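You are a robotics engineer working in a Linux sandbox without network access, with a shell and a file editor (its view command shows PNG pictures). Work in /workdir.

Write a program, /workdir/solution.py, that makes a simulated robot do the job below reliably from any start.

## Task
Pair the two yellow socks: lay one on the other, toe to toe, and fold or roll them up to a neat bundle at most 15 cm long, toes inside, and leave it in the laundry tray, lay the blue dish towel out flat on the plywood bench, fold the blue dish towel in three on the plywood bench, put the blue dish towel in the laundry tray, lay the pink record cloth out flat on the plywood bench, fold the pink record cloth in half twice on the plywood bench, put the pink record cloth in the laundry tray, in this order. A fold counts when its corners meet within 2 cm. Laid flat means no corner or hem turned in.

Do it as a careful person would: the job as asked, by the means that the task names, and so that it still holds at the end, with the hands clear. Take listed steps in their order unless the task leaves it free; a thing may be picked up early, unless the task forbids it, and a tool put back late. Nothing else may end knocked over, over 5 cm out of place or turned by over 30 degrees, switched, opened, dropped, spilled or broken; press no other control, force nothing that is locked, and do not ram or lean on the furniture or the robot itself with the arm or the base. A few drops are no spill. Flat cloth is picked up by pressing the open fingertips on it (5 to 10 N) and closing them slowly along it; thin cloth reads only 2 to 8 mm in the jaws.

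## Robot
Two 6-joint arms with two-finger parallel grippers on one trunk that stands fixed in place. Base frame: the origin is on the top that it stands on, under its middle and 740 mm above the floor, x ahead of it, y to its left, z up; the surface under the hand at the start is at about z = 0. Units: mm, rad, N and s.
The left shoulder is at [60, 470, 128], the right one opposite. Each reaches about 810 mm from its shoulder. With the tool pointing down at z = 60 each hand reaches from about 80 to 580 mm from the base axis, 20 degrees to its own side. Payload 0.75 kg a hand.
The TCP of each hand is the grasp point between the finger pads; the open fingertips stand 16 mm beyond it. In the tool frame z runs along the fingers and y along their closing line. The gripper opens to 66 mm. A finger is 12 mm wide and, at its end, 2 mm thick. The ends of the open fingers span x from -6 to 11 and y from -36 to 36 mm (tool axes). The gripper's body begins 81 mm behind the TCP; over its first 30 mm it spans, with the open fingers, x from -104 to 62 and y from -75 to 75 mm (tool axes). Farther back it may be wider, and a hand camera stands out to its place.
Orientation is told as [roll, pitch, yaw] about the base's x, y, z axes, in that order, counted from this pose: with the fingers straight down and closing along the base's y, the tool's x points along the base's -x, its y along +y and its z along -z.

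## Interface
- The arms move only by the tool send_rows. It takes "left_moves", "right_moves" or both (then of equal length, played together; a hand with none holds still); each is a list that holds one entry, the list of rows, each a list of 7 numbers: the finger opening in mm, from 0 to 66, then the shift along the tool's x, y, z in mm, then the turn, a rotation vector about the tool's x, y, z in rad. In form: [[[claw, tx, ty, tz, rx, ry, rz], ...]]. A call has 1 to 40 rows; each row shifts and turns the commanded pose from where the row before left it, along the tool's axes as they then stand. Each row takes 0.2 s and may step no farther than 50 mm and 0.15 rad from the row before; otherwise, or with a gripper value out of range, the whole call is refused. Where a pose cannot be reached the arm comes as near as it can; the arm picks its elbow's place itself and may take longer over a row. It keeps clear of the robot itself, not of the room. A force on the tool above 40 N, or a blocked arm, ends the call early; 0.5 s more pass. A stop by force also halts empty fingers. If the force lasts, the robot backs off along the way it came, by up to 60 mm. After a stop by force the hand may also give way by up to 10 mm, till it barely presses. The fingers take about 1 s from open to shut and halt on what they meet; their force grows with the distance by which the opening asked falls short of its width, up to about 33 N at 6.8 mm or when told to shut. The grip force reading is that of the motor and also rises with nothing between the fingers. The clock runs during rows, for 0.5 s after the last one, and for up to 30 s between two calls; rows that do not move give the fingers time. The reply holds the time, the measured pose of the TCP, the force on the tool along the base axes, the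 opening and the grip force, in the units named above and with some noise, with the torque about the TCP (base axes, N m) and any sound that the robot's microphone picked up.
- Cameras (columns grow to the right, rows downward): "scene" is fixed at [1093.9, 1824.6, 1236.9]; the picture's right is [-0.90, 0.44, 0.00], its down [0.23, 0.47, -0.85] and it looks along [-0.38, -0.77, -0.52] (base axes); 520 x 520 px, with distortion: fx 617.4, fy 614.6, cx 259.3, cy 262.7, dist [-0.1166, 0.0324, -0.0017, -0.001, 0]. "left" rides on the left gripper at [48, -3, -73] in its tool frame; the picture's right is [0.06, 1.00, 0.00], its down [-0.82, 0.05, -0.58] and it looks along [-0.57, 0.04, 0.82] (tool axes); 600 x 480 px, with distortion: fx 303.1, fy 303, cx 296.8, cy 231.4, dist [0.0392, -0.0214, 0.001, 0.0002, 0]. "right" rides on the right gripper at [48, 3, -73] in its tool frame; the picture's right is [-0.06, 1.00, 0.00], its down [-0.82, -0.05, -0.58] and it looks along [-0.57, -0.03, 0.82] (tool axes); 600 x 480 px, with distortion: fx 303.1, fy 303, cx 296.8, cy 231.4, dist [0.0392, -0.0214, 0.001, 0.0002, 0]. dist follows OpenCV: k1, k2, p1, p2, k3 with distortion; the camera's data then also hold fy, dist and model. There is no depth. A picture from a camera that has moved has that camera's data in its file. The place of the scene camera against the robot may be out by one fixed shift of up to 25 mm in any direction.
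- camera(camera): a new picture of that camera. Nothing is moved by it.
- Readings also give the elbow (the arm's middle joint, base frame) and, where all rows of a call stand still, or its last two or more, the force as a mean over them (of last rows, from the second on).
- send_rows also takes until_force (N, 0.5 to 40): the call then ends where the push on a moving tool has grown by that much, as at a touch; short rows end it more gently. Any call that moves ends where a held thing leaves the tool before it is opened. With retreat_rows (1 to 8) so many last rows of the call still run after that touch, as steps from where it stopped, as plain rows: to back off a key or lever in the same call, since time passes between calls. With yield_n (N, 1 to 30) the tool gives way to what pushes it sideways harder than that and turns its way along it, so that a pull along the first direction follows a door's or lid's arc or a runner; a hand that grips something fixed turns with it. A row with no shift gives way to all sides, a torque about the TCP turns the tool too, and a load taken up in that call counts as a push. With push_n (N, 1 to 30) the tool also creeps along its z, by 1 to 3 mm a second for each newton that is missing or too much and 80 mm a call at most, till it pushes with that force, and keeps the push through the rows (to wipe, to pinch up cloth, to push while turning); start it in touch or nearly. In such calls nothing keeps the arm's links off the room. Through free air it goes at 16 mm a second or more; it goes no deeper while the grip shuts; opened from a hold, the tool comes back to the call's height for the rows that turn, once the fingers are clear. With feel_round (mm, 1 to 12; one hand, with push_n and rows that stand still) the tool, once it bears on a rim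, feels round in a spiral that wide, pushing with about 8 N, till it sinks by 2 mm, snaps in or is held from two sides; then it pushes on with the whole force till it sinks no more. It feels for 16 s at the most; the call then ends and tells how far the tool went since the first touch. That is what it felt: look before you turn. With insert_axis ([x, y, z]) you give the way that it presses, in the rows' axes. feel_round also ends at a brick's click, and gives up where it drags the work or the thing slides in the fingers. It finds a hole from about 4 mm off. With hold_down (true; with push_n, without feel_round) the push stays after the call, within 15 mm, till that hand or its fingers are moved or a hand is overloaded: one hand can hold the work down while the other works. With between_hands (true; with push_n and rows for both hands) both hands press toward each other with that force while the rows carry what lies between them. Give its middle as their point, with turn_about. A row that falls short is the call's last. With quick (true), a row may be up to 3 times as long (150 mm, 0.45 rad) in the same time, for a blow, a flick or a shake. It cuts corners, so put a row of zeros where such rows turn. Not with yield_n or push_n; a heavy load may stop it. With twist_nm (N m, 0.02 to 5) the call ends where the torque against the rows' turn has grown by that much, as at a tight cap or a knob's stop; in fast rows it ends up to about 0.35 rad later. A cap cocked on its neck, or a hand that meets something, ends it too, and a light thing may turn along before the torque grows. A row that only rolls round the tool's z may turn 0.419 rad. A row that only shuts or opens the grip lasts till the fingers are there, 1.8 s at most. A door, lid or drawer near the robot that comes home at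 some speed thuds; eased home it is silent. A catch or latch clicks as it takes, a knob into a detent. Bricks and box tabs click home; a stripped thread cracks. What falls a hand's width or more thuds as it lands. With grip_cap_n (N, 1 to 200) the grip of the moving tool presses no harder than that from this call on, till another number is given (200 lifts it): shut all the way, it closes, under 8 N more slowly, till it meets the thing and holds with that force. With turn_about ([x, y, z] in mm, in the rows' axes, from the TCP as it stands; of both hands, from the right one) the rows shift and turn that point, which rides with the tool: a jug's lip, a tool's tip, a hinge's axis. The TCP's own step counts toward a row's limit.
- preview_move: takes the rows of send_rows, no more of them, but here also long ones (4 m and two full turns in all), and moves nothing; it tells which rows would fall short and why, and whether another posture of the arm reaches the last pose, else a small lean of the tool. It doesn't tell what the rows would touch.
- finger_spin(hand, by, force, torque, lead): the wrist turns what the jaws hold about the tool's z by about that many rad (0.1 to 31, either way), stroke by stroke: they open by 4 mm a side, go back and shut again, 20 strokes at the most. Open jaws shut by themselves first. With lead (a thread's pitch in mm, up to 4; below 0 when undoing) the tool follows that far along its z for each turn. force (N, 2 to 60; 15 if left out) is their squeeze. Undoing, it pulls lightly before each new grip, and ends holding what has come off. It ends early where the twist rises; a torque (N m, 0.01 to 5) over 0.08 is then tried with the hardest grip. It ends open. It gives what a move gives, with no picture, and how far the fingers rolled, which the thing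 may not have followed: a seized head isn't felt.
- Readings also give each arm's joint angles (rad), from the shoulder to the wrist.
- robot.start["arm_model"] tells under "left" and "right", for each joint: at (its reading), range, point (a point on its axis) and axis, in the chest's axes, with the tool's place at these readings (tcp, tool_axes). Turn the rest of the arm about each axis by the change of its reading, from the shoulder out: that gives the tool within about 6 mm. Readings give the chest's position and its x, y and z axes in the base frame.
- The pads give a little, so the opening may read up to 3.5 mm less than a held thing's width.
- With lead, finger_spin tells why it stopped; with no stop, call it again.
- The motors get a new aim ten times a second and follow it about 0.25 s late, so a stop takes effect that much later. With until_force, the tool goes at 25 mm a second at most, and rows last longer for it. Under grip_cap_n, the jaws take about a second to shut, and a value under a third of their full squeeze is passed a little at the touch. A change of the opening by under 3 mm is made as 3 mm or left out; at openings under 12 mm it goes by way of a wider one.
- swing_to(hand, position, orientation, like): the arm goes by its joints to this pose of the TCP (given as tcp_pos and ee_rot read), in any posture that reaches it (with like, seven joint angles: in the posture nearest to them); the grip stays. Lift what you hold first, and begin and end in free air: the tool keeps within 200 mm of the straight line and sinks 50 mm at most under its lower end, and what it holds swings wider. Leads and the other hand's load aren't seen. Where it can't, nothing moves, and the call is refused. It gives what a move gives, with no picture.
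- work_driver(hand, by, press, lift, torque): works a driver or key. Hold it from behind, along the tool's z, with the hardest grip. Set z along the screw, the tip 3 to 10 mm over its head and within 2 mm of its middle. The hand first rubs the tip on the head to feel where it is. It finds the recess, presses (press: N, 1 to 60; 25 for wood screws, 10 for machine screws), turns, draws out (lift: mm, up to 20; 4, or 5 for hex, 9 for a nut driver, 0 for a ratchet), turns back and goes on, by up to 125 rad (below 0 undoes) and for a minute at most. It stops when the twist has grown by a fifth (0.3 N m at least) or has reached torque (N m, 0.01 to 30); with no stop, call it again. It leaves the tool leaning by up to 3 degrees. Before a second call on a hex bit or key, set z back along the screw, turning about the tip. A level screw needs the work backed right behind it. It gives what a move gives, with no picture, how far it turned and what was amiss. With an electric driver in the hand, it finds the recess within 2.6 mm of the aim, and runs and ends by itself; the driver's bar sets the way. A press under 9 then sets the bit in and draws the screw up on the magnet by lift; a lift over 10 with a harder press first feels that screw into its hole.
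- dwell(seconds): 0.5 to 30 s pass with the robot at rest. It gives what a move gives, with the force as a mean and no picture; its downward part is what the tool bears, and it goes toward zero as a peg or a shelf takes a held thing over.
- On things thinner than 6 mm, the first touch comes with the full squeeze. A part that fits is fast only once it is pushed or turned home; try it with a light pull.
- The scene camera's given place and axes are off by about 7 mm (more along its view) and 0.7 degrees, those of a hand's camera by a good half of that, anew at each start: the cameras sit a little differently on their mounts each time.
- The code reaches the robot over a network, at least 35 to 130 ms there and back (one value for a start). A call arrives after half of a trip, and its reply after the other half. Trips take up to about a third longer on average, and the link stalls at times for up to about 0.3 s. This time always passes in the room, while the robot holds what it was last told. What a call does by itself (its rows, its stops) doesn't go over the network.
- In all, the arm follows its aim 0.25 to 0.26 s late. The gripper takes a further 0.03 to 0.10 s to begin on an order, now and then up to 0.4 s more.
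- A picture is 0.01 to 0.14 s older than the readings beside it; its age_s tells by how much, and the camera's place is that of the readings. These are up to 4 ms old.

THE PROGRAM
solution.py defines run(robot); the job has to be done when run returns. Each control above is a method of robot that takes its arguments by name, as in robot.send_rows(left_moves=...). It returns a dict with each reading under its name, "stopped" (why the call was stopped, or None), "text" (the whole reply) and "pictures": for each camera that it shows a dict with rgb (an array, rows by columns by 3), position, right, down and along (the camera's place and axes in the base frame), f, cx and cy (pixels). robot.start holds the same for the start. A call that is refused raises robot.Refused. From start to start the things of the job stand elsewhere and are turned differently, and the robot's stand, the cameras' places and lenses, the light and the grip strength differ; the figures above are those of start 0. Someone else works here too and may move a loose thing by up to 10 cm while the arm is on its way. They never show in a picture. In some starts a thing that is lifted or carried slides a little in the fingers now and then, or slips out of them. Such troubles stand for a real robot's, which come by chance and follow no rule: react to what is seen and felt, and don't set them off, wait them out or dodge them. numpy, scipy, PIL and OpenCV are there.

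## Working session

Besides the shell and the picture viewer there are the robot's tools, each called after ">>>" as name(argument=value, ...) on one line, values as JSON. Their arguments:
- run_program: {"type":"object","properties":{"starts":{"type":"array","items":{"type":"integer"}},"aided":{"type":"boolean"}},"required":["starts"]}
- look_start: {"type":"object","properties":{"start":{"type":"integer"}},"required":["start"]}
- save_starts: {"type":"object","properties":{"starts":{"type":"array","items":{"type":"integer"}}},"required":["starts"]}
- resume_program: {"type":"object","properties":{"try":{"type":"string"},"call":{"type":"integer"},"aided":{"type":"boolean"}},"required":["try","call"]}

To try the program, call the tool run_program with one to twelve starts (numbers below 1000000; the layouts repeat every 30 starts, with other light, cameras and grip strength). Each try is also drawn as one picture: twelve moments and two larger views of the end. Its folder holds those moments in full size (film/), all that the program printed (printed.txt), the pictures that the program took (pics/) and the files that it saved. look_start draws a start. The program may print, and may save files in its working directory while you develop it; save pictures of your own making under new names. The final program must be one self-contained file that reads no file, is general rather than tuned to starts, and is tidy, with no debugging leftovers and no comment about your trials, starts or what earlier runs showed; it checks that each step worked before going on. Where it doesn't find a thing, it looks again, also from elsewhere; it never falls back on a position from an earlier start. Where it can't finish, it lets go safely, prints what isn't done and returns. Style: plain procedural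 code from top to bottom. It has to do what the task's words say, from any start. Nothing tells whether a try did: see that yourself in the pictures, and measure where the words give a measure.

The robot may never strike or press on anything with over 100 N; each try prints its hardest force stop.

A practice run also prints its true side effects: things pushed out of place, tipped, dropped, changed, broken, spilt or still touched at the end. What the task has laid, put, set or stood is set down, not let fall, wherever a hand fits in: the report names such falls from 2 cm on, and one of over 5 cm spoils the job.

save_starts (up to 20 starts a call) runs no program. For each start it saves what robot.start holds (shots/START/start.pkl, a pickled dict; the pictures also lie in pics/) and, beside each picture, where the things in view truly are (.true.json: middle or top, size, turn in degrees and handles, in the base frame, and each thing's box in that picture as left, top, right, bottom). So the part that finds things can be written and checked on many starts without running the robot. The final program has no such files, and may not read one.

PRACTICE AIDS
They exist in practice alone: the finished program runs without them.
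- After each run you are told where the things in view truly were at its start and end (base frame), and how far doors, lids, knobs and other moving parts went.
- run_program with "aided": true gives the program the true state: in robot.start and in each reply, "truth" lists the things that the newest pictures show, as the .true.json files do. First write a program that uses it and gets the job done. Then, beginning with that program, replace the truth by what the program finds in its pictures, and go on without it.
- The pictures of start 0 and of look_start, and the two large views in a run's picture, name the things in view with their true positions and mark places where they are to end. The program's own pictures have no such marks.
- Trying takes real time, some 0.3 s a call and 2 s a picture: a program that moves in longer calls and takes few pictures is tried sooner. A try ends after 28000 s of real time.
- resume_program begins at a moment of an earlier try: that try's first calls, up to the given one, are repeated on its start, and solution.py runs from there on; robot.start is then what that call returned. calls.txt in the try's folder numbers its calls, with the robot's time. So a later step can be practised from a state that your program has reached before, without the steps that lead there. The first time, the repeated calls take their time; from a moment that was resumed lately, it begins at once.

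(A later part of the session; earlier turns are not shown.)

```bash
cd /workdir/dev; python3 tl.py 039 | grep -v -E "closeup|gripped|over \[|    fold |pulled|skew|edge \|" | cut -c1-130; python3 f2.py 039
```

```text
== start183
  flat t=84.0..203.2 .30 .45 .50 .65 1.03
    size [194.12 2886] fill 0.73 | v23 t256 [[332,133,1],[316,69,2],[389,-181,1],[273,-105,1]] top 29
  flat t=256.5..383.2 .61 .69 .91 1.01 1.04 1.02
    size [130. 272.] fill 0.99 | v46 t422 pairs [-4,0] [5,1] z [1, 11, 17, 1] top 17
    overhang -551 [ 1. -7.] [08 1. ] | v50 t447 pairs [4,0] [0,12] z [1, 11, -15, -21] top 11
    overhang -551 [ 2. -7.] [07 1. ] | v53 t457 pairs [5,0] [0,13] z [1, 11, -14, -21] top 11
    overhang -551 [ 2. -6.] [07 1. ] | v56 t467 pairs [5,0] [1,13] z [1, 11, -11, -19] top 11
    overhang -551 [ 3. -4.] [07 1. ] | v59 t478 pairs [5,0] [1,12] z [1, 11, -8, -18] top 11
    crashed SystemError: time cap

== start186
  flat t=77.1..160.8 .32 .45 .70 1.00
    size [1311 2702] fill 0.97 | v21 t195 pairs [-1,10] [4,13] z [1, 1, 3, 9] top 18
    overhang -551 [17. 2.] [-0.24 0.97] | v24 t217 pairs [-3,2] [1,12] z [-28, 1, 4, -15] top 20
    overhang -551 [-1. -1.] [-06 1. ] | v26 t225 pairs [-2,2] [3,12] z [-25, 1, 4, -12] top 19
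    size pack | v31 t255 SPREAD 20 [[-6,5,12],[1,-13,1],[7,1,2],[0,7,8]] top 24
    size before N | v36 t271 SPREAD 19 [[5,6,10],[-12,0,1],[1,-6,2],[7,1,7]] top 26
    scooped | v37 t279 SPREAD 17 [[5,5,60],[-9,5,35],[-2,-5,44],[5,-5,53]] top 60
    size after N [134. 144.] 0.92 | v40 t288 SPREAD 21 [[-2,13,1],[-9,-7,1],[4,-5,2],[9,0,6]] top 33
    size before L | v43 t302 SPREAD 20 [[-13,-3,1],[6,-9,1],[6,3,2],[1,8,7]] top 33
    scooped | v44 t316 SPREAD 25 [[-11,-8,43],[3,-1,1],[4,12,3],[5,-5,45]] top 45
    size after L [133. 219.] 0.96 | v47 t325 pairs [10,5] [-1,22] z [3, 1, 1, 4] top 21
    done p 325.6

== start188
  flat t=83.3..293.1 .25 .40 .40 .34 .46 .48 .74 .99
    size [132.54 270.21] fill 0.96 | v32 t319 pairs [2,13] [-20,-15] z [1, 11, 7, 5] top 16
    overhang -549 [-10. 4.] [09 1. ] | v36 t344 pairs [0,13] [-22,-16] z [1, 9, 8, 3] top 16
    size pack | v41 t376 SPREAD 41 [[12,16,1],[-5,3,7],[-2,-1,6],[-7,-20,9]] top 21
    size before F | v46 t393 SPREAD 42 [[-15,15,1],[-4,-4,5],[1,-2,5],[20,-8,7]] top 22
    scooped | v47 t403 SPREAD 38 [[-13,10,1],[-7,-4,8],[-2,1,7],[20,-8,8]] top 55
    size after F [131. 139.] 0.95 | v50 t412 SPREAD 28 [[-10,0,1],[-4,-6,9],[-4,6,6],[18,-1,8]] top 28
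    size before L | v53 t427 SPREAD 28 [[-1,10,1],[-7,3,9],[6,6,6],[3,-18,9]] top 25
    scooped | v54 t437 SPREAD 25 [[1,11,23],[-6,-1,30],[6,3,36],[-1,-14,36]] top 38
    size after L [132. 134.] 0.97 | v57 t446 SPREAD 15 [[1,1,1],[-7,-2,8],[6,6,6],[0,-5,13]] top 17
    size before N | v60 t461 SPREAD 16 [[0,1,1],[-6,5,5],[8,-2,3],[-4,-3,11]] top 16
    scooped | v63 t476 SPREAD 25 [[6,12,1],[-2,-3,39],[5,0,34],[-8,-9,53]] top 53
    size after N [142. 182.] 0.80 | v67 t491 pairs [12,17] [38,5] z [36, 5, 5, 17] top 75
    done p 491.7

== start190
  flat t=81.6..327.8 .27 .35 .22 .27 .44 .47 .87 .95 .98 .98
    size [131.74 269.17] fill 0.98 | v39 t352 pairs [-18,11] [16,-25] z [6, 1, 1, 1] top 17
    overhang -549 [1. 0.] [-07 1. ] | v44 t378 pairs [-20,-5] [18,-22] z [6, 1, -31, -19] top 17
    size pack | v49 t408 SPREAD 42 [[-9,-2,1],[6,-25,1],[8,12,17],[-4,16,5]] top 21
    size before L | v54 t422 SPREAD 42 [[-10,-2,1],[6,-25,1],[7,12,17],[-4,16,5]] top 20
    scooped | v55 t434 SPREAD 29 [[-6,6,3],[10,-17,1],[1,1,35],[-5,8,19]] top 40
    size after L [133. 208.] 0.97 | v58 t443 pairs [-15,-7] [8,-41] z [1, 1, 17, 6] top 23
    done p 443.1

== start191
  flat t=85.9..164.4 .30 .38 1.00 1.01
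    size [130. 276.] fill 0.98 | v25 t206 [[328,106,1],[369,-104,1],[317,-154,3],[325,103,3]] top 18
    overhang -549 [-24. 3.] [0.49 0.87] | v29 t231 pairs [0,-2] [-2,-3] z [1, 1, 7, 4] top 20
    overhang -549 [ -2. -10.] [0.16 0.99] | v33 t243 pairs [1,-3] [-1,-3] z [1, -2, 8, 4] top 20
    overhang -549 [-1. -3.] [0.1 1. ] | v36 t254 pairs [1,-2] [-1,-2] z [1, 1, 8, 5] top 20
    size pack | v41 t286 SPREAD 47 [[1,19,1],[3,-28,30],[-4,-11,3],[2,19,4]] top 30
    size before N | v46 t304 SPREAD 48 [[19,3,1],[-27,-7,30],[-11,4,3],[20,2,4]] top 30
    scooped | v47 t314 SPREAD 42 [[16,10,18],[-22,-9,67],[-9,-8,43],[16,8,30]] top 67
    size after N [142. 147.] 0.95 | v50 t324 SPREAD 48 [[20,-5,1],[-27,6,26],[-14,3,2],[20,-3,3]] top 27
    size before F | v53 t343 SPREAD 52 [[22,-2,1],[-30,-4,31],[-15,3,2],[22,1,3]] top 31
    scooped | v54 t354 SPREAD 53 [[22,10,1],[-22,-18,55],[-21,-2,16],[22,11,3]] top 55
    size after F [147. 223.] 0.71 | v57 t363 pairs [1,0] [5,-12] z [1, 17, 1, 3] top 30
    done p 363.9

== start194
  flat t=78.1..259.8 .32 .41 .39 .48 .41 .31 .37
    lost {'right': '1.8/32.9'}
  flat t=300.5..484.5 .33 .25 .33 .30 .34 .25 .34
    crashed SystemError: time cap

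== start196
  flat t=89.8..490.4 .32 .51 .48 .32 .46 .47 .81 .81 .79 .47 .63 .66 .31 .45 .83
    crashed SystemError: time cap

== start199
  flat t=80.6..249.7 .27 .33 .64 .72 1.01 1.01 1.01 1.00
    size [130.4 269.67] fill 0.97 | v29 t274 pairs [-10,7] [0,-13] z [1, 1, 1, 17] top 17
    overhang -549 [31. -1.] [-0.32 0.95] | v32 t296 pairs [6,-15] [-18,3] z [-23, -24, 1, 18] top 18
    overhang -549 [2. 4.] [-09 1. ] | v35 t307 pairs [4,-13] [-15,8] z [-11, -9, 1, 17] top 17
    size pack | v40 t339 SPREAD 22 [[9,11,6],[-4,-7,14],[-3,2,1],[-2,-7,12]] top 25
    size before N | v45 t358 SPREAD 22 [[12,-8,7],[-8,2,15],[1,5,1],[-7,2,13]] top 25
    scooped | v46 t373 SPREAD 37 [[18,-5,26],[-18,4,26],[2,6,27],[-3,-6,30]] top 44
    size after N [136. 138.] 0.95 | v49 t382 SPREAD 34 [[16,-7,12],[-15,8,9],[4,1,1],[-3,-2,12]] top 22
    size before L | v52 t397 SPREAD 34 [[9,14,13],[-10,-14,12],[0,5,1],[2,-3,14]] top 21
    scooped | v53 t412 SPREAD 20 [[9,-2,42],[-10,-8,17],[-2,9,1],[3,1,17]] top 48
    size after L [132. 201.] 0.96 | v56 t421 pairs [3,4] [-14,-16] z [6, 10, 1, 1] top 26
    done p 421.7

== start200
  flat t=76.6..177.1 .28 .45 .86 .86 1.04
    size [128. 268.] fill 0.99 | v19 t199 pairs [2,-6] [6,3] z [7, 3, 1, 16] top 22
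    overhang -553 [47. 6.] [-0.56 0.83] | v23 t221 pairs [0,0] [4,-2] z [7, 3, -12, 7] top 22
    overhang -553 [ 0. -2.] [-0.11 0.99] | v25 t230 pairs [2,-4] [1,-5] z [8, 3, -20, -3] top 23
    overhang -553 [-2. -2.] [-05 1. ] | v27 t238 pairs [2,-3] [2,-4] z [8, 3, -14, 3] top 23
    size pack | v32 t268 SPREAD 9 [[-3,-1,2],[-1,-5,1],[1,2,17],[1,4,2]] top 17
    size before F | v37 t284 SPREAD 7 [[0,-2,2],[4,0,1],[-1,0,17],[-3,0,2]] top 17
    scooped | v38 t293 SPREAD 7 [[0,0,2],[4,2,1],[1,-1,18],[-3,0,2]] top 28
    size after F [150. 184.] 0.77 | v41 t302 SPREAD 85 [[19,-38,8],[23,-35,3],[-19,36,14],[-22,37,3]] top 27
    done p 302.6

== start201
  flat t=81.0..166.9 .24 .43 .85 1.00
    size [130.94 264.66] fill 0.99 | v17 t190 pairs [0,-6] [-1,6] z [10, 1, 2, 13] top 13
    overhang -555 [-36. 17.] [0.68 0.73] | v21 t214 pairs [1,3] [-2,-4] z [10, 1, 2, 12] top 12
    overhang -555 [-3. 2.] [0.11 0.99] | v24 t224 pairs [0,-5] [0,8] z [-9, -12, 2, 12] top 12
    overhang -555 [-3. -1.] [05 1. ] | v27 t234 pairs [1,-6] [-1,7] z [-22, -23, 2, 12] top 12
    size pack | v32 t265 SPREAD 14 [[4,8,2],[0,-1,6],[-3,-3,1],[-2,-5,4]] top 18
    size before L | v37 t280 SPREAD 14 [[4,8,2],[1,-1,6],[-2,-3,1],[-2,-5,4]] top 18
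    scooped | v38 t294 SPREAD 8 [[4,3,43],[-2,-3,40],[-2,2,27],[1,-2,30]] top 49
    size after L [135. 137.] 0.97 | v41 t304 SPREAD 17 [[4,9,1],[1,4,4],[-3,-7,1],[0,-5,2]] top 18
    size before F | v44 t318 SPREAD 17 [[-9,4,1],[-4,1,4],[6,-4,1],[5,-1,2]] top 19
    scooped | v45 t327 SPREAD 16 [[-9,3,1],[-3,0,3],[6,-3,1],[5,0,2]] top 28
    size after F [161. 185.] 0.73 | v48 t337 pairs [-4,4] [7,-1] z [3, 4, 3, 11] top 22
    done p 337.1

== start202
  flat t=84.7..369.2 .25 .41 .50 .46 .34 .35 .52 .92 .93 .86 .98
    size [132. 268.79] fill 0.99 | v43 t408 pairs [-1,3] [-2,6] z [5, 1, 6, 6] top 9
    overhang -551 [-7. 2.] [-02 1. ] | v46 t430 pairs [0,3] [-2,5] z [-14, 1, 6, -9] top 10
    size pack | v51 t461 SPREAD 4 [[2,1,5],[-1,-2,1],[0,1,1],[1,-1,4]] top 14
    size before N | v56 t479 SPREAD 4 [[0,-2,5],[-2,2,1],[1,1,1],[-1,0,4]] top 13
    scooped | v57 t489 SPREAD 17 [[5,-6,40],[-6,7,15],[1,4,24],[2,-7,36]] top 51
    size after N [131. 139.] 0.99 | v60 t498 SPREAD 6 [[0,2,3],[-1,-2,1],[2,-3,2],[-1,2,2]] top 17
    crashed SystemError: time cap

== start203
  flat t=84.9..200.9 .26 .37 .42 .85 1.01
    size [133.23 278.53] fill 0.96 | v23 t237 pairs [-5,6] [-20,-18] z [17, 3, 3, 14] top 19
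    overhang -553 [-2. -2.] [09 1. ] | v27 t261 pairs [-3,8] [-17,-20] z [-2, -5, 3, 14] top 18
    size pack | v32 t292 SPREAD 35 [[2,-2,12],[-6,-14,14],[10,17,3],[-6,-2,12]] top 28
    size before F | v37 t309 SPREAD 36 [[2,2,12],[14,-7,12],[-18,10,3],[0,-6,12]] top 25
    scooped | v38 t320 SPREAD 38 [[2,1,12],[15,-8,11],[-18,10,3],[0,-5,12]] top 48
    size after F [137. 142.] 0.93 | v41 t329 SPREAD 37 [[2,2,12],[15,-8,12],[-17,11,3],[0,-5,12]] top 30
    size before N | v44 t347 SPREAD 33 [[-1,-2,11],[-14,3,12],[18,-6,4],[-2,4,13]] top 30
    scooped | v45 t357 SPREAD 41 [[-7,0,20],[-14,-10,17],[23,7,3],[-4,3,23]] top 41
    size after N [144. 145.] 0.90 | v48 t366 SPREAD 57 [[-6,7,7],[-21,11,11],[26,-22,3],[0,3,10]] top 28
    size before L | v51 t380 SPREAD 67 [[-6,-1,11],[-22,-22,3],[29,21,3],[1,1,13]] top 21
    scooped | v54 t402 SPREAD 46 [[-6,3,23],[-18,-3,6],[28,-1,35],[-2,2,26]] top 41
    size after L [135. 146.] 0.91 | v57 t414 SPREAD 50 [[-6,-1,15],[-16,-17,5],[22,16,10],[-1,2,16]] top 33
    done p 414.2
039:183 v20-23 awa 1 topR z1 ->[-52,-14] z1  | topL z1 ->[-101,20] z2  | botR z12->[25,14]   z1  | botL z11->[-85,84]  z1 
039:183 v43-46 tow 2 topR z8 ->[9,0]     z17 | topL z10->[5,-3]    z11 | botR z18->[5,0]     z1  | botL z5 ->[0,-4]    z1 
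039:186 v18-21 tow 1 topR z6 ->[11,10]   z9  | topL z1 ->[13,-1]   z3  | botR z1 ->[12,0]    z1  | botL z1 ->[9,-14]   z1 
039:188 v29-32 tow 1 topR z7 ->[-4,-5]   z7  | topL z11->[7,-22]   z11 | botR z5 ->[-2,8]    z5  | botL z9 ->[27,-7]   z1 
039:190 v36-39 awa 2 topR z1 ->[0,8]     z1  | topL z5 ->[7,-1]    z6  | botR z11->[18,-3]   z1  | botL z19->[23,-26]  z1 
039:191 v22-25 awa 2 topR z13->[-1,5]    z3  | topL z1 ->[7,-11]   z3  | botR z24->[51,55]   z1  | botL z13->[10,-8]   z1 
039:199 v26-29 awa 2 topR z1 ->[12,-2]   z1  | topL z15->[9,-14]   z17 | botR z2 ->[2,5]     z1  | botL z11->[9,-1]    z1 
039:200 v16-19 tow 1 topR z17->[12,8]    z16 | topL z9 ->[6,2]     z7  | botR z10->[6,5]     z1  | botL z4 ->[8,-4]    z3 
039:201 v14-17 tow 1 topR z10->[3,0]     z10 | topL z10->[0,-6]    z13 | botR z1 ->[2,6]     z1  | botL z1 ->[0,0]     z2 
039:202 v40-43 awa 2 topR z3 ->[2,2]     z6  | topL z3 ->[8,-3]    z6  | botR z1 ->[4,-4]    z5  | botL z7 ->[9,-6]    z1 
039:203 v20-23 awa 1 topR z9 ->[3,6]     z17 | topL z11->[0,-20]   z14 | botR z9 ->[-2,12]   z3  | botL z3 ->[20,-2]   z3 
```

```bash
cd /workdir/dev; wc -l a_arm.py b_cam.py d_see.py c_hand.py e_cloth.py f_sock.py g_run.py; cat a_arm.py b_cam.py
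```

```text
  265 a_arm.py
  139 b_cam.py
  224 d_see.py
  527 c_hand.py
  361 e_cloth.py
  237 f_sock.py
   23 g_run.py
 1776 total
from itertools import permutations, product

import numpy as np
import cv2
from scipy import ndimage
from scipy.spatial.transform import Rotation

# ---------------------------------------------------------------- the arms

HANDS = ('left', 'right')
SIDE = {'left': 1.0, 'right': -1.0}
UPPER_ARM, ELBOW_BEND, FOREARM, HAND = 305.94, 0.1974, 300.0, 199.7
DOWN = np.diag([-1.0, 1.0, -1.0])
TIP = np.array([3.0, 0.0, 16.0])
OPEN = 66.0

S = {}


class GiveUp(Exception):
    """A step cannot be finished."""


def vec(*values):
    return np.array(values, float)


def norm(v):
    return float(np.linalg.norm(v))


def unit(v):
    return np.asarray(v, float) / (norm(v) + 1e-9)


def heading(angle):
    return vec(np.cos(angle), np.sin(angle))


def angle_of(v):
    return float(np.arctan2(v[1], v[0]))


def across(v):
    return vec(-v[1], v[0])


def cross(a, b):
    return a[..., 0] * b[..., 1] - a[..., 1] * b[..., 0]


def wrap(angle):
    return (angle + np.pi) % (2 * np.pi) - np.pi


def turned(v, angle):
    return rot_z(angle)[:2, :2] @ v


def rot_z(a):
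    c, s = np.cos(a), np.sin(a)
    return np.array([[c, -s, 0], [s, c, 0], [0, 0, 1.0]])


def rot_y(a):
    c, s = np.cos(a), np.sin(a)
    return np.array([[c, 0, s], [0, 1.0, 0], [-s, 0, c]])


def rot_vec(v):
    return cv2.Rodrigues(np.asarray(v, float))[0]


def forward(hand, q):
    """Place and axes of the TCP for six joint angles."""
    turn = rot_z(q[0])
    fore = turn @ rot_y(q[1] + q[2])
    axes = fore @ rot_z(q[3]) @ rot_y(q[4]) @ rot_z(q[5])
    upper = (turn @ rot_y(q[1] + ELBOW_BEND))[:, 2]
    return S['shoulder'][hand] + UPPER_ARM * upper + FOREARM * fore[:, 2] + HAND * axes[:, 2], axes


def inverse(hand, tcp, axes):
    """Joint angles for a TCP pose, or None where the wrist is out of reach."""
    w = tcp - HAND * axes[:, 2] - S['shoulder'][hand]
    d = norm(w)
    if not 100 < d < UPPER_ARM + FOREARM - 2:
        return None
    turn, slope = np.arctan2(w[1], w[0]), np.arctan2(np.hypot(w[0], w[1]), w[2])
    lift = slope - np.arccos((UPPER_ARM ** 2 + d * d - FOREARM ** 2) / (2 * UPPER_ARM * d)) - ELBOW_BEND
    fore = slope + np.arccos((FOREARM ** 2 + d * d - UPPER_ARM ** 2) / (2 * FOREARM * d))
    m = (rot_z(turn) @ rot_y(fore)).T @ axes
    return vec(turn, lift, fore - lift, np.arctan2(m[1, 2], m[0, 2]),
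               np.arccos(np.clip(m[2, 2], -1, 1)), np.arctan2(m[2, 1], -m[2, 0]))


def joint_readings(hand):
    q = np.array(S['last'][hand + '_joint angles'], float)[[0, 1, 3, 4, 5, 6]]
    q[[0, 3, 5]] *= -SIDE[hand]
    return q


def read_pose(hand):
    last = S['last']
    return vec(*last[hand + '_tcp_pos']), Rotation.from_euler('xyz', last[hand + '_ee_rot']).as_matrix() @ DOWN


# A pose is [x, y, z, yaw, lean x, lean y]: where the fingertips are, which way the hand's camera
# faces, and how far (rad) the fingers tilt from straight down toward +x and +y.

def pose(xy, z, yaw, lean=(0, 0)):
    return vec(xy[0], xy[1], z, yaw, lean[0], lean[1])


def raised(p, z):
    return pose(p, z, p[3], p[4:])


def shifted(p, by):
    return pose(p[:2] + by, p[2], p[3], p[4:])


def frame_of(p):
    axes = rot_vec([p[5], -p[4], 0]) @ rot_z(p[3]) @ DOWN
    return p[:3] - axes @ TIP, axes


def backed(p, by):
    """A pose drawn back along the fingers."""
    return p - np.r_[by * frame_of(p)[1][:, 2], 0, 0, 0]


def pose_of(hand, tcp, axes):
    z = axes[:, 2]
    lean = unit(z[:2]) * np.arccos(np.clip(-z[2], -1, 1))
    level = rot_vec([lean[1], -lean[0], 0]).T @ axes
    tip = tcp + axes @ TIP
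    out = bearing(hand, tip)
    return pose(tip, tip[2], out + wrap(angle_of(-level[:, 0]) - out), lean)


def bearing(hand, xy):
    """The direction from a hand's shoulder to a place."""
    return angle_of(np.asarray(xy[:2]) - S['shoulder'][hand][:2])


def distance(hand, xy):
    return norm(np.asarray(xy[:2]) - S['shoulder'][hand][:2])


def motor_angles(hand, p):
    """What the motors must read for the fingertips to be truly at a pose; None if they cannot."""
    q = inverse(hand, *frame_of(p))
    if q is None:
        return None
    q = q - S['error'][hand][:6]
    fits = -1.7 < q[1] < 1.2 and 0.45 < q[2] < 3.0 and abs(q[3]) < 1.6 and 0.15 < q[4] < 2.16 and abs(q[5]) < 3.02
    return q if fits else None


def within_reach(hand, p, way, most=1.5):
    """The pose with as little further lean along `way` as brings it in reach, or None."""
    for extra in np.arange(0, most, 0.03):
        trial = p + np.r_[0, 0, 0, 0, way * extra]
        if motor_angles(hand, trial) is not None:
            return trial
    return None


def where(hand):
    """The true pose of the fingertips, from the motors and the calibration."""
    return pose_of(hand, *forward(hand, joint_readings(hand) + S['error'][hand][:6]))


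def motor_frame(hand, p):
    """What the TCP must read for the fingertips to be at a pose, leaning more or turning less if need be; else None."""
    out = bearing(hand, p)
    for way in (1, -1):
        for limit in (2.9, 2.6, 2.3):
            near = within_reach(hand, pose(p, p[2], out + np.clip(p[3] - out, -limit, limit), p[4:]), way * heading(out))
            if near is not None:
                return forward(hand, motor_angles(hand, near))
    return None


def step_between(a, b):
    return np.r_[a[1].T @ (b[0] - a[0]), cv2.Rodrigues(a[1].T @ b[1])[0].ravel()]


def split(a, b, parts):
    """The step from one frame to another, as so many rows."""
    turn = step_between(a, b)[3:] / parts
    frames = [(a[0] + (b[0] - a[0]) * k / parts, a[1] @ rot_vec(turn * k)) for k in range(parts + 1)]
    return [step_between(u, v) for u, v in zip(frames, frames[1:])]


def move(*legs, **options):
    """Plays legs one after the other; returns False if they are out of reach or the robot stopped on the way.

    A leg is a dict: under a hand's name its next pose, 'grip' the openings by hand,
    'speed' in mm/s and 'rows' the least number of rows.
    """
    hands = [h for h in HANDS if any(h in leg or h in leg.get('grip', {}) for leg in legs)]
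    if any(leg.get('speed', 0) > 245 for leg in legs):
        options['quick'] = True
    longest, widest = (148, 0.44) if 'quick' in options else (49, 0.147)
    rows = {h: [] for h in hands}
    aim, sent, grip = dict(S['aim']), dict(S['sent']), dict(S['grip'])
    for leg in legs:
        goal = {h: leg.get(h, aim[h]) for h in hands}
        opening = {h: leg.get('grip', {}).get(h, grip[h]) for h in hands}
        way = max(norm(goal[h][:3] - aim[h][:3]) for h in hands)
        turn = max(norm(goal[h][3:] - aim[h][3:]) for h in hands)
        count = int(max(leg.get('rows', 1), np.ceil(way / (0.2 * leg.get('speed', 230))), np.ceil(1.1 * turn / widest)))
        for share in np.arange(1, count + 1) / count:
            frame = {h: motor_frame(h, aim[h] + share * (goal[h] - aim[h])) if h in leg else sent[h] for h in hands}
            if None in frame.values():
                log('RES unreachable', aim, goal)  #DEV
                return False
            steps = [step_between(sent[h], frame[h]) for h in hands]
            parts = 1 + int(max(max(norm(s[:3]) / longest, norm(s[3:]) / widest) for s in steps))
            for h in hands:
                width = grip[h] + share * (opening[h] - grip[h])
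                rows[h] += [np.round(np.r_[width, s], 6).tolist() for s in split(sent[h], frame[h], parts)]
                sent[h] = frame[h]
        aim.update(goal)
        grip.update(opening)
    for first in range(0, len(rows[hands[0]]), 40):
        S['last'] = S['robot'].send_rows(**{h + '_moves': [rows[h][first:first + 40]] for h in hands}, **options)
        trace_move(hands, sent, len(rows[hands[0]]))  #DEV
        if S['last']['stopped'] or 'out of reach' in S['last']['text']:
            for h in hands:
                take_stock(h, 0 in (S['grip'][h], grip[h]))
            return False
    S['aim'], S['sent'], S['grip'] = aim, sent, grip
    return True


def take_stock(hand, told_to_shut=False):
    """Starts the bookkeeping of commands anew from the readings."""
    S['aim'][hand], S['sent'][hand] = where(hand), read_pose(hand)
    opening = S['last'][hand + '_opening']
    S['grip'][hand] = 0.0 if told_to_shut and opening < 24 else float(np.clip(opening, 0.1, OPEN))


def realign(hand):
    """Sends a hand to its commanded pose anew, since the robot shifts that while it keeps up a push."""
    tcp, axes = S['sent'][hand]
    try:
        S['last'] = S['robot'].swing_to(hand=hand, position=tcp.tolist(), like=list(S['last'][hand + '_joint angles']),
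                                        orientation=Rotation.from_matrix(axes @ DOWN).as_euler('xyz').tolist())
        trace_move([hand], S['sent'], 0)  #DEV
    except S['robot'].Refused:
        take_stock(hand)


def begin(robot):
    S.clear()
    S.update(robot=robot, last=robot.start, aim={}, sent={}, grip={}, doubted=False,
             floor=dict.fromkeys(HANDS, 2.0), roll=dict.fromkeys(HANDS, 0.0), error={h: np.zeros(12) for h in HANDS})
    chest = vec(*robot.start['chest position'])
    S['shoulder'] = {h: chest + robot.start['arm_model'][h]['point'][1] for h in HANDS}
    for hand in HANDS:
        take_stock(hand)


# ---------------------------------------------------------------- the hand cameras

FINGER_CORNERS = np.array([[8.1, -33.5, 16], [8.1, 33.5, 16]])
FINGER_OUTLINES = [[[0, 212], [200, 150], [212, 210], [100, 480], [0, 480]],
                   [[600, 212], [380, 150], [368, 210], [465, 480], [600, 480]]]


def snap(hand):
    """A picture from a hand, with the joint angles and the camera's mount."""
    data = S['robot'].camera(camera=hand)
    trace_snap(hand, data)  #DEV
    data = data['pictures'][hand]
    tcp, axes = read_pose(hand)
    q = inverse(hand, tcp, axes)
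    return dict(hand=hand, rgb=np.array(data['rgb']), q=joint_readings(hand) if q is None else q,
                lens=np.array([[data['f'], 0, data['cx']], [0, data['fy'], data['cy']], [0, 0, 1]]),
                dist=np.array(data['dist'], float), seat=axes.T @ (vec(*data['position']) - tcp),
                facing=axes.T @ np.array([data['right'], data['down'], data['along']], float).T)


def camera_pose(pic, error=None):
    """True place and axes of a picture's camera. The error: six joint offsets, mount shift, mount turn."""
    error = S['error'][pic['hand']] if error is None else error
    tcp, axes = forward(pic['hand'], pic['q'] + error[:6])
    return tcp + axes @ (pic['seat'] + error[6:9]), axes @ rot_vec(error[9:]) @ pic['facing']


def rays(pic, pixels):
    flat = cv2.undistortPoints(np.asarray(pixels, float).reshape(-1, 1, 2), pic['lens'], pic['dist'])[:, 0]
    flat = np.c_[flat, np.ones(len(flat))]
    return flat / np.linalg.norm(flat, axis=1)[:, None]


def project(pic, points):
    """Pixels of points in the base frame; far outside the picture for points that are not in view."""
    place, axes = camera_pose(pic)
    local = (np.asarray(points, np.float32) - place.astype(np.float32)) @ axes.astype(np.float32)
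    depth = np.maximum(local[..., 2], 1)
    x, y = local[..., 0] / depth, local[..., 1] / depth
    k1, k2, p1, p2, k3 = (float(v) for v in pic['dist'])
    r = np.minimum(x * x + y * y, 2.5)
    gain = 1 + r * (k1 + r * (k2 + r * k3))
    u = (x * gain + 2 * p1 * x * y + p2 * (r + 2 * x * x)) * float(pic['lens'][0, 0]) + float(pic['lens'][0, 2])
    v = (y * gain + 2 * p2 * x * y + p1 * (r + 2 * y * y)) * float(pic['lens'][1, 1]) + float(pic['lens'][1, 2])
    return np.where(r < 2.5, u, -99).astype(np.float32), np.where(r < 2.5, v, -99).astype(np.float32)


def find_fingers(pics):
    """The corners of the open fingertips, and the pixels that the fingers leave free."""
    grey = np.sort([cv2.GaussianBlur(cv2.cvtColor(p['rgb'], cv2.COLOR_RGB2GRAY), (0, 0), 0.7) for p in pics], 0)[-2]
    free = np.full(grey.shape, 255, np.uint8)
    corners = []
    for sign, left, outline in ((1, 140, FINGER_OUTLINES[0]), (-1, 350, FINGER_OUTLINES[1])):
        window = grey[140:240, left:left + 100]
        y, x = np.nonzero(window < cv2.threshold(window, 0, 255, cv2.THRESH_OTSU)[0])
        best = np.argsort(sign * x - 1.5 * y)[-3:]
        corners.append([x[best].mean() + left, y[best].mean() + 140])
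        cv2.fillPoly(free, [np.array(outline)], 0)
    return np.array(corners), free


def matched_rays(pics):
    """Pairs of rays to the same feature, for every two pictures."""
    sift = cv2.SIFT_create(1000, contrastThreshold=0.02)
    found = []
    for pic in pics:
        grey = (255 * (cv2.cvtColor(pic['rgb'], cv2.COLOR_RGB2GRAY) / 255) ** 0.6).astype(np.uint8)
        keys, marks = sift.detectAndCompute(cv2.GaussianBlur(grey, (0, 0), 0.6), S['free'][pic['hand']])
        found.append((rays(pic, [k.pt for k in keys]), np.sqrt(marks / marks.sum(1)[:, None])) if len(keys) > 9 else None)
    pairs = []
    for i, a in enumerate(found):
        for j, b in enumerate(found[:i]):
            if a is None or b is None:
                continue
            likeness = a[1] @ b[1].T
            best = likeness.argmax(1)
            top = 1 - np.partition(likeness, -2, axis=1)[:, -2:]
            good = np.nonzero((top[:, 1] < 0.6 * top[:, 0]) & (likeness.argmax(0)[best] == np.arange(len(best))))[0]
            if len(good) >= 5:
                good = good[::1 + len(good) // 50]
                pairs.append((i, j, a[0][good], b[0][best[good]]))
    return pairs


def calibrate(pics):
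    """Finds the joint offsets and camera mounts under which the pictures agree with each other."""
    corners = {}
    S['free'] = {}
    for hand in HANDS:
        corners[hand], S['free'][hand] = find_fingers([p for p in pics if p['hand'] == hand])
    pairs = matched_rays(pics)
    spread = np.r_[np.tile([0.03, 0.005, 0.005, 0.04, 0.035, 0.05] + [4] * 3 + [0.005] * 3, 2), [0.0015] * 6 * len(pics)]
    x = np.zeros(len(spread))
    for sweep in range(12):
        scale = max(0.7, 12 * 0.65 ** sweep)
        normal, slope = np.diag(1 / spread ** 2), x / spread ** 2
        cameras, chains = [], []
        for i, pic in enumerate(pics):
            first, own = 12 * HANDS.index(pic['hand']), slice(24 + 6 * i, 30 + 6 * i)
            error = x[first:first + 12] + np.r_[x[own], np.zeros(6)]
            place, axes = camera_pose(pic, error)
            chain = np.zeros((6, len(x)))
            for k, nudge in enumerate(np.eye(12) * 1e-5):
                moved, tilted = camera_pose(pic, error + nudge)
                chain[:, first + k] = np.r_[moved - place, (tilted @ axes.T)[[2, 0, 1], [1, 2, 0]]] / 1e-5
            chain[:, own] = chain[:, first:first + 6]
            cameras.append((place, axes))
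            chains.append(chain)
        for i, j, a, b in pairs:
            a, b, base = a @ cameras[i][1].T, b @ cameras[j][1].T, cameras[j][0] - cameras[i][0]
            way = unit(base)
            na, nb = np.cross(way, a), np.cross(b, way)
            size = np.sqrt((na * na + nb * nb).sum(1) + 1e-9)[:, None] / pics[i]['lens'][0, 0]
            skew = np.cross(a, b) / size
            miss = skew @ way
            shift = (skew - miss[:, None] * way) / norm(base)
            part = np.c_[-shift, np.cross(a, nb) / size, shift, np.cross(b, na) / size]
            weight = 1 / (scale * (1 + (miss / scale) ** 2)) ** 2
            chain = np.vstack([chains[i], chains[j]])
            normal += chain.T @ (part.T @ (part * weight[:, None])) @ chain
            slope += chain.T @ (part.T @ (weight * miss))
        for n, hand in enumerate(HANDS):
            pic, mount = next(p for p in pics if p['hand'] == hand), slice(12 * n + 6, 12 * n + 12)
            miss = finger_miss(pic, corners[hand], x[mount])
            part = np.array([finger_miss(pic, corners[hand], x[mount] + d) - miss for d in np.eye(6) * 1e-5]).T / 1e-5
            normal[mount, mount] += part.T @ part
            slope[mount] += part.T @ miss
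        x -= np.linalg.solve(normal, slope)
    for n, hand in enumerate(HANDS):
        S['error'][hand] = x[12 * n:12 * n + 12]
        S['aim'][hand] = where(hand)


def finger_miss(pic, corners, mount):
    seen = rays(pic, corners)
    due = (FINGER_CORNERS - pic['seat'] - mount[:3]) @ rot_vec(mount[3:]) @ pic['facing']
    return (due[:, :2] / due[:, 2:] - seen[:, :2] / seen[:, 2:]).ravel() * 200
```

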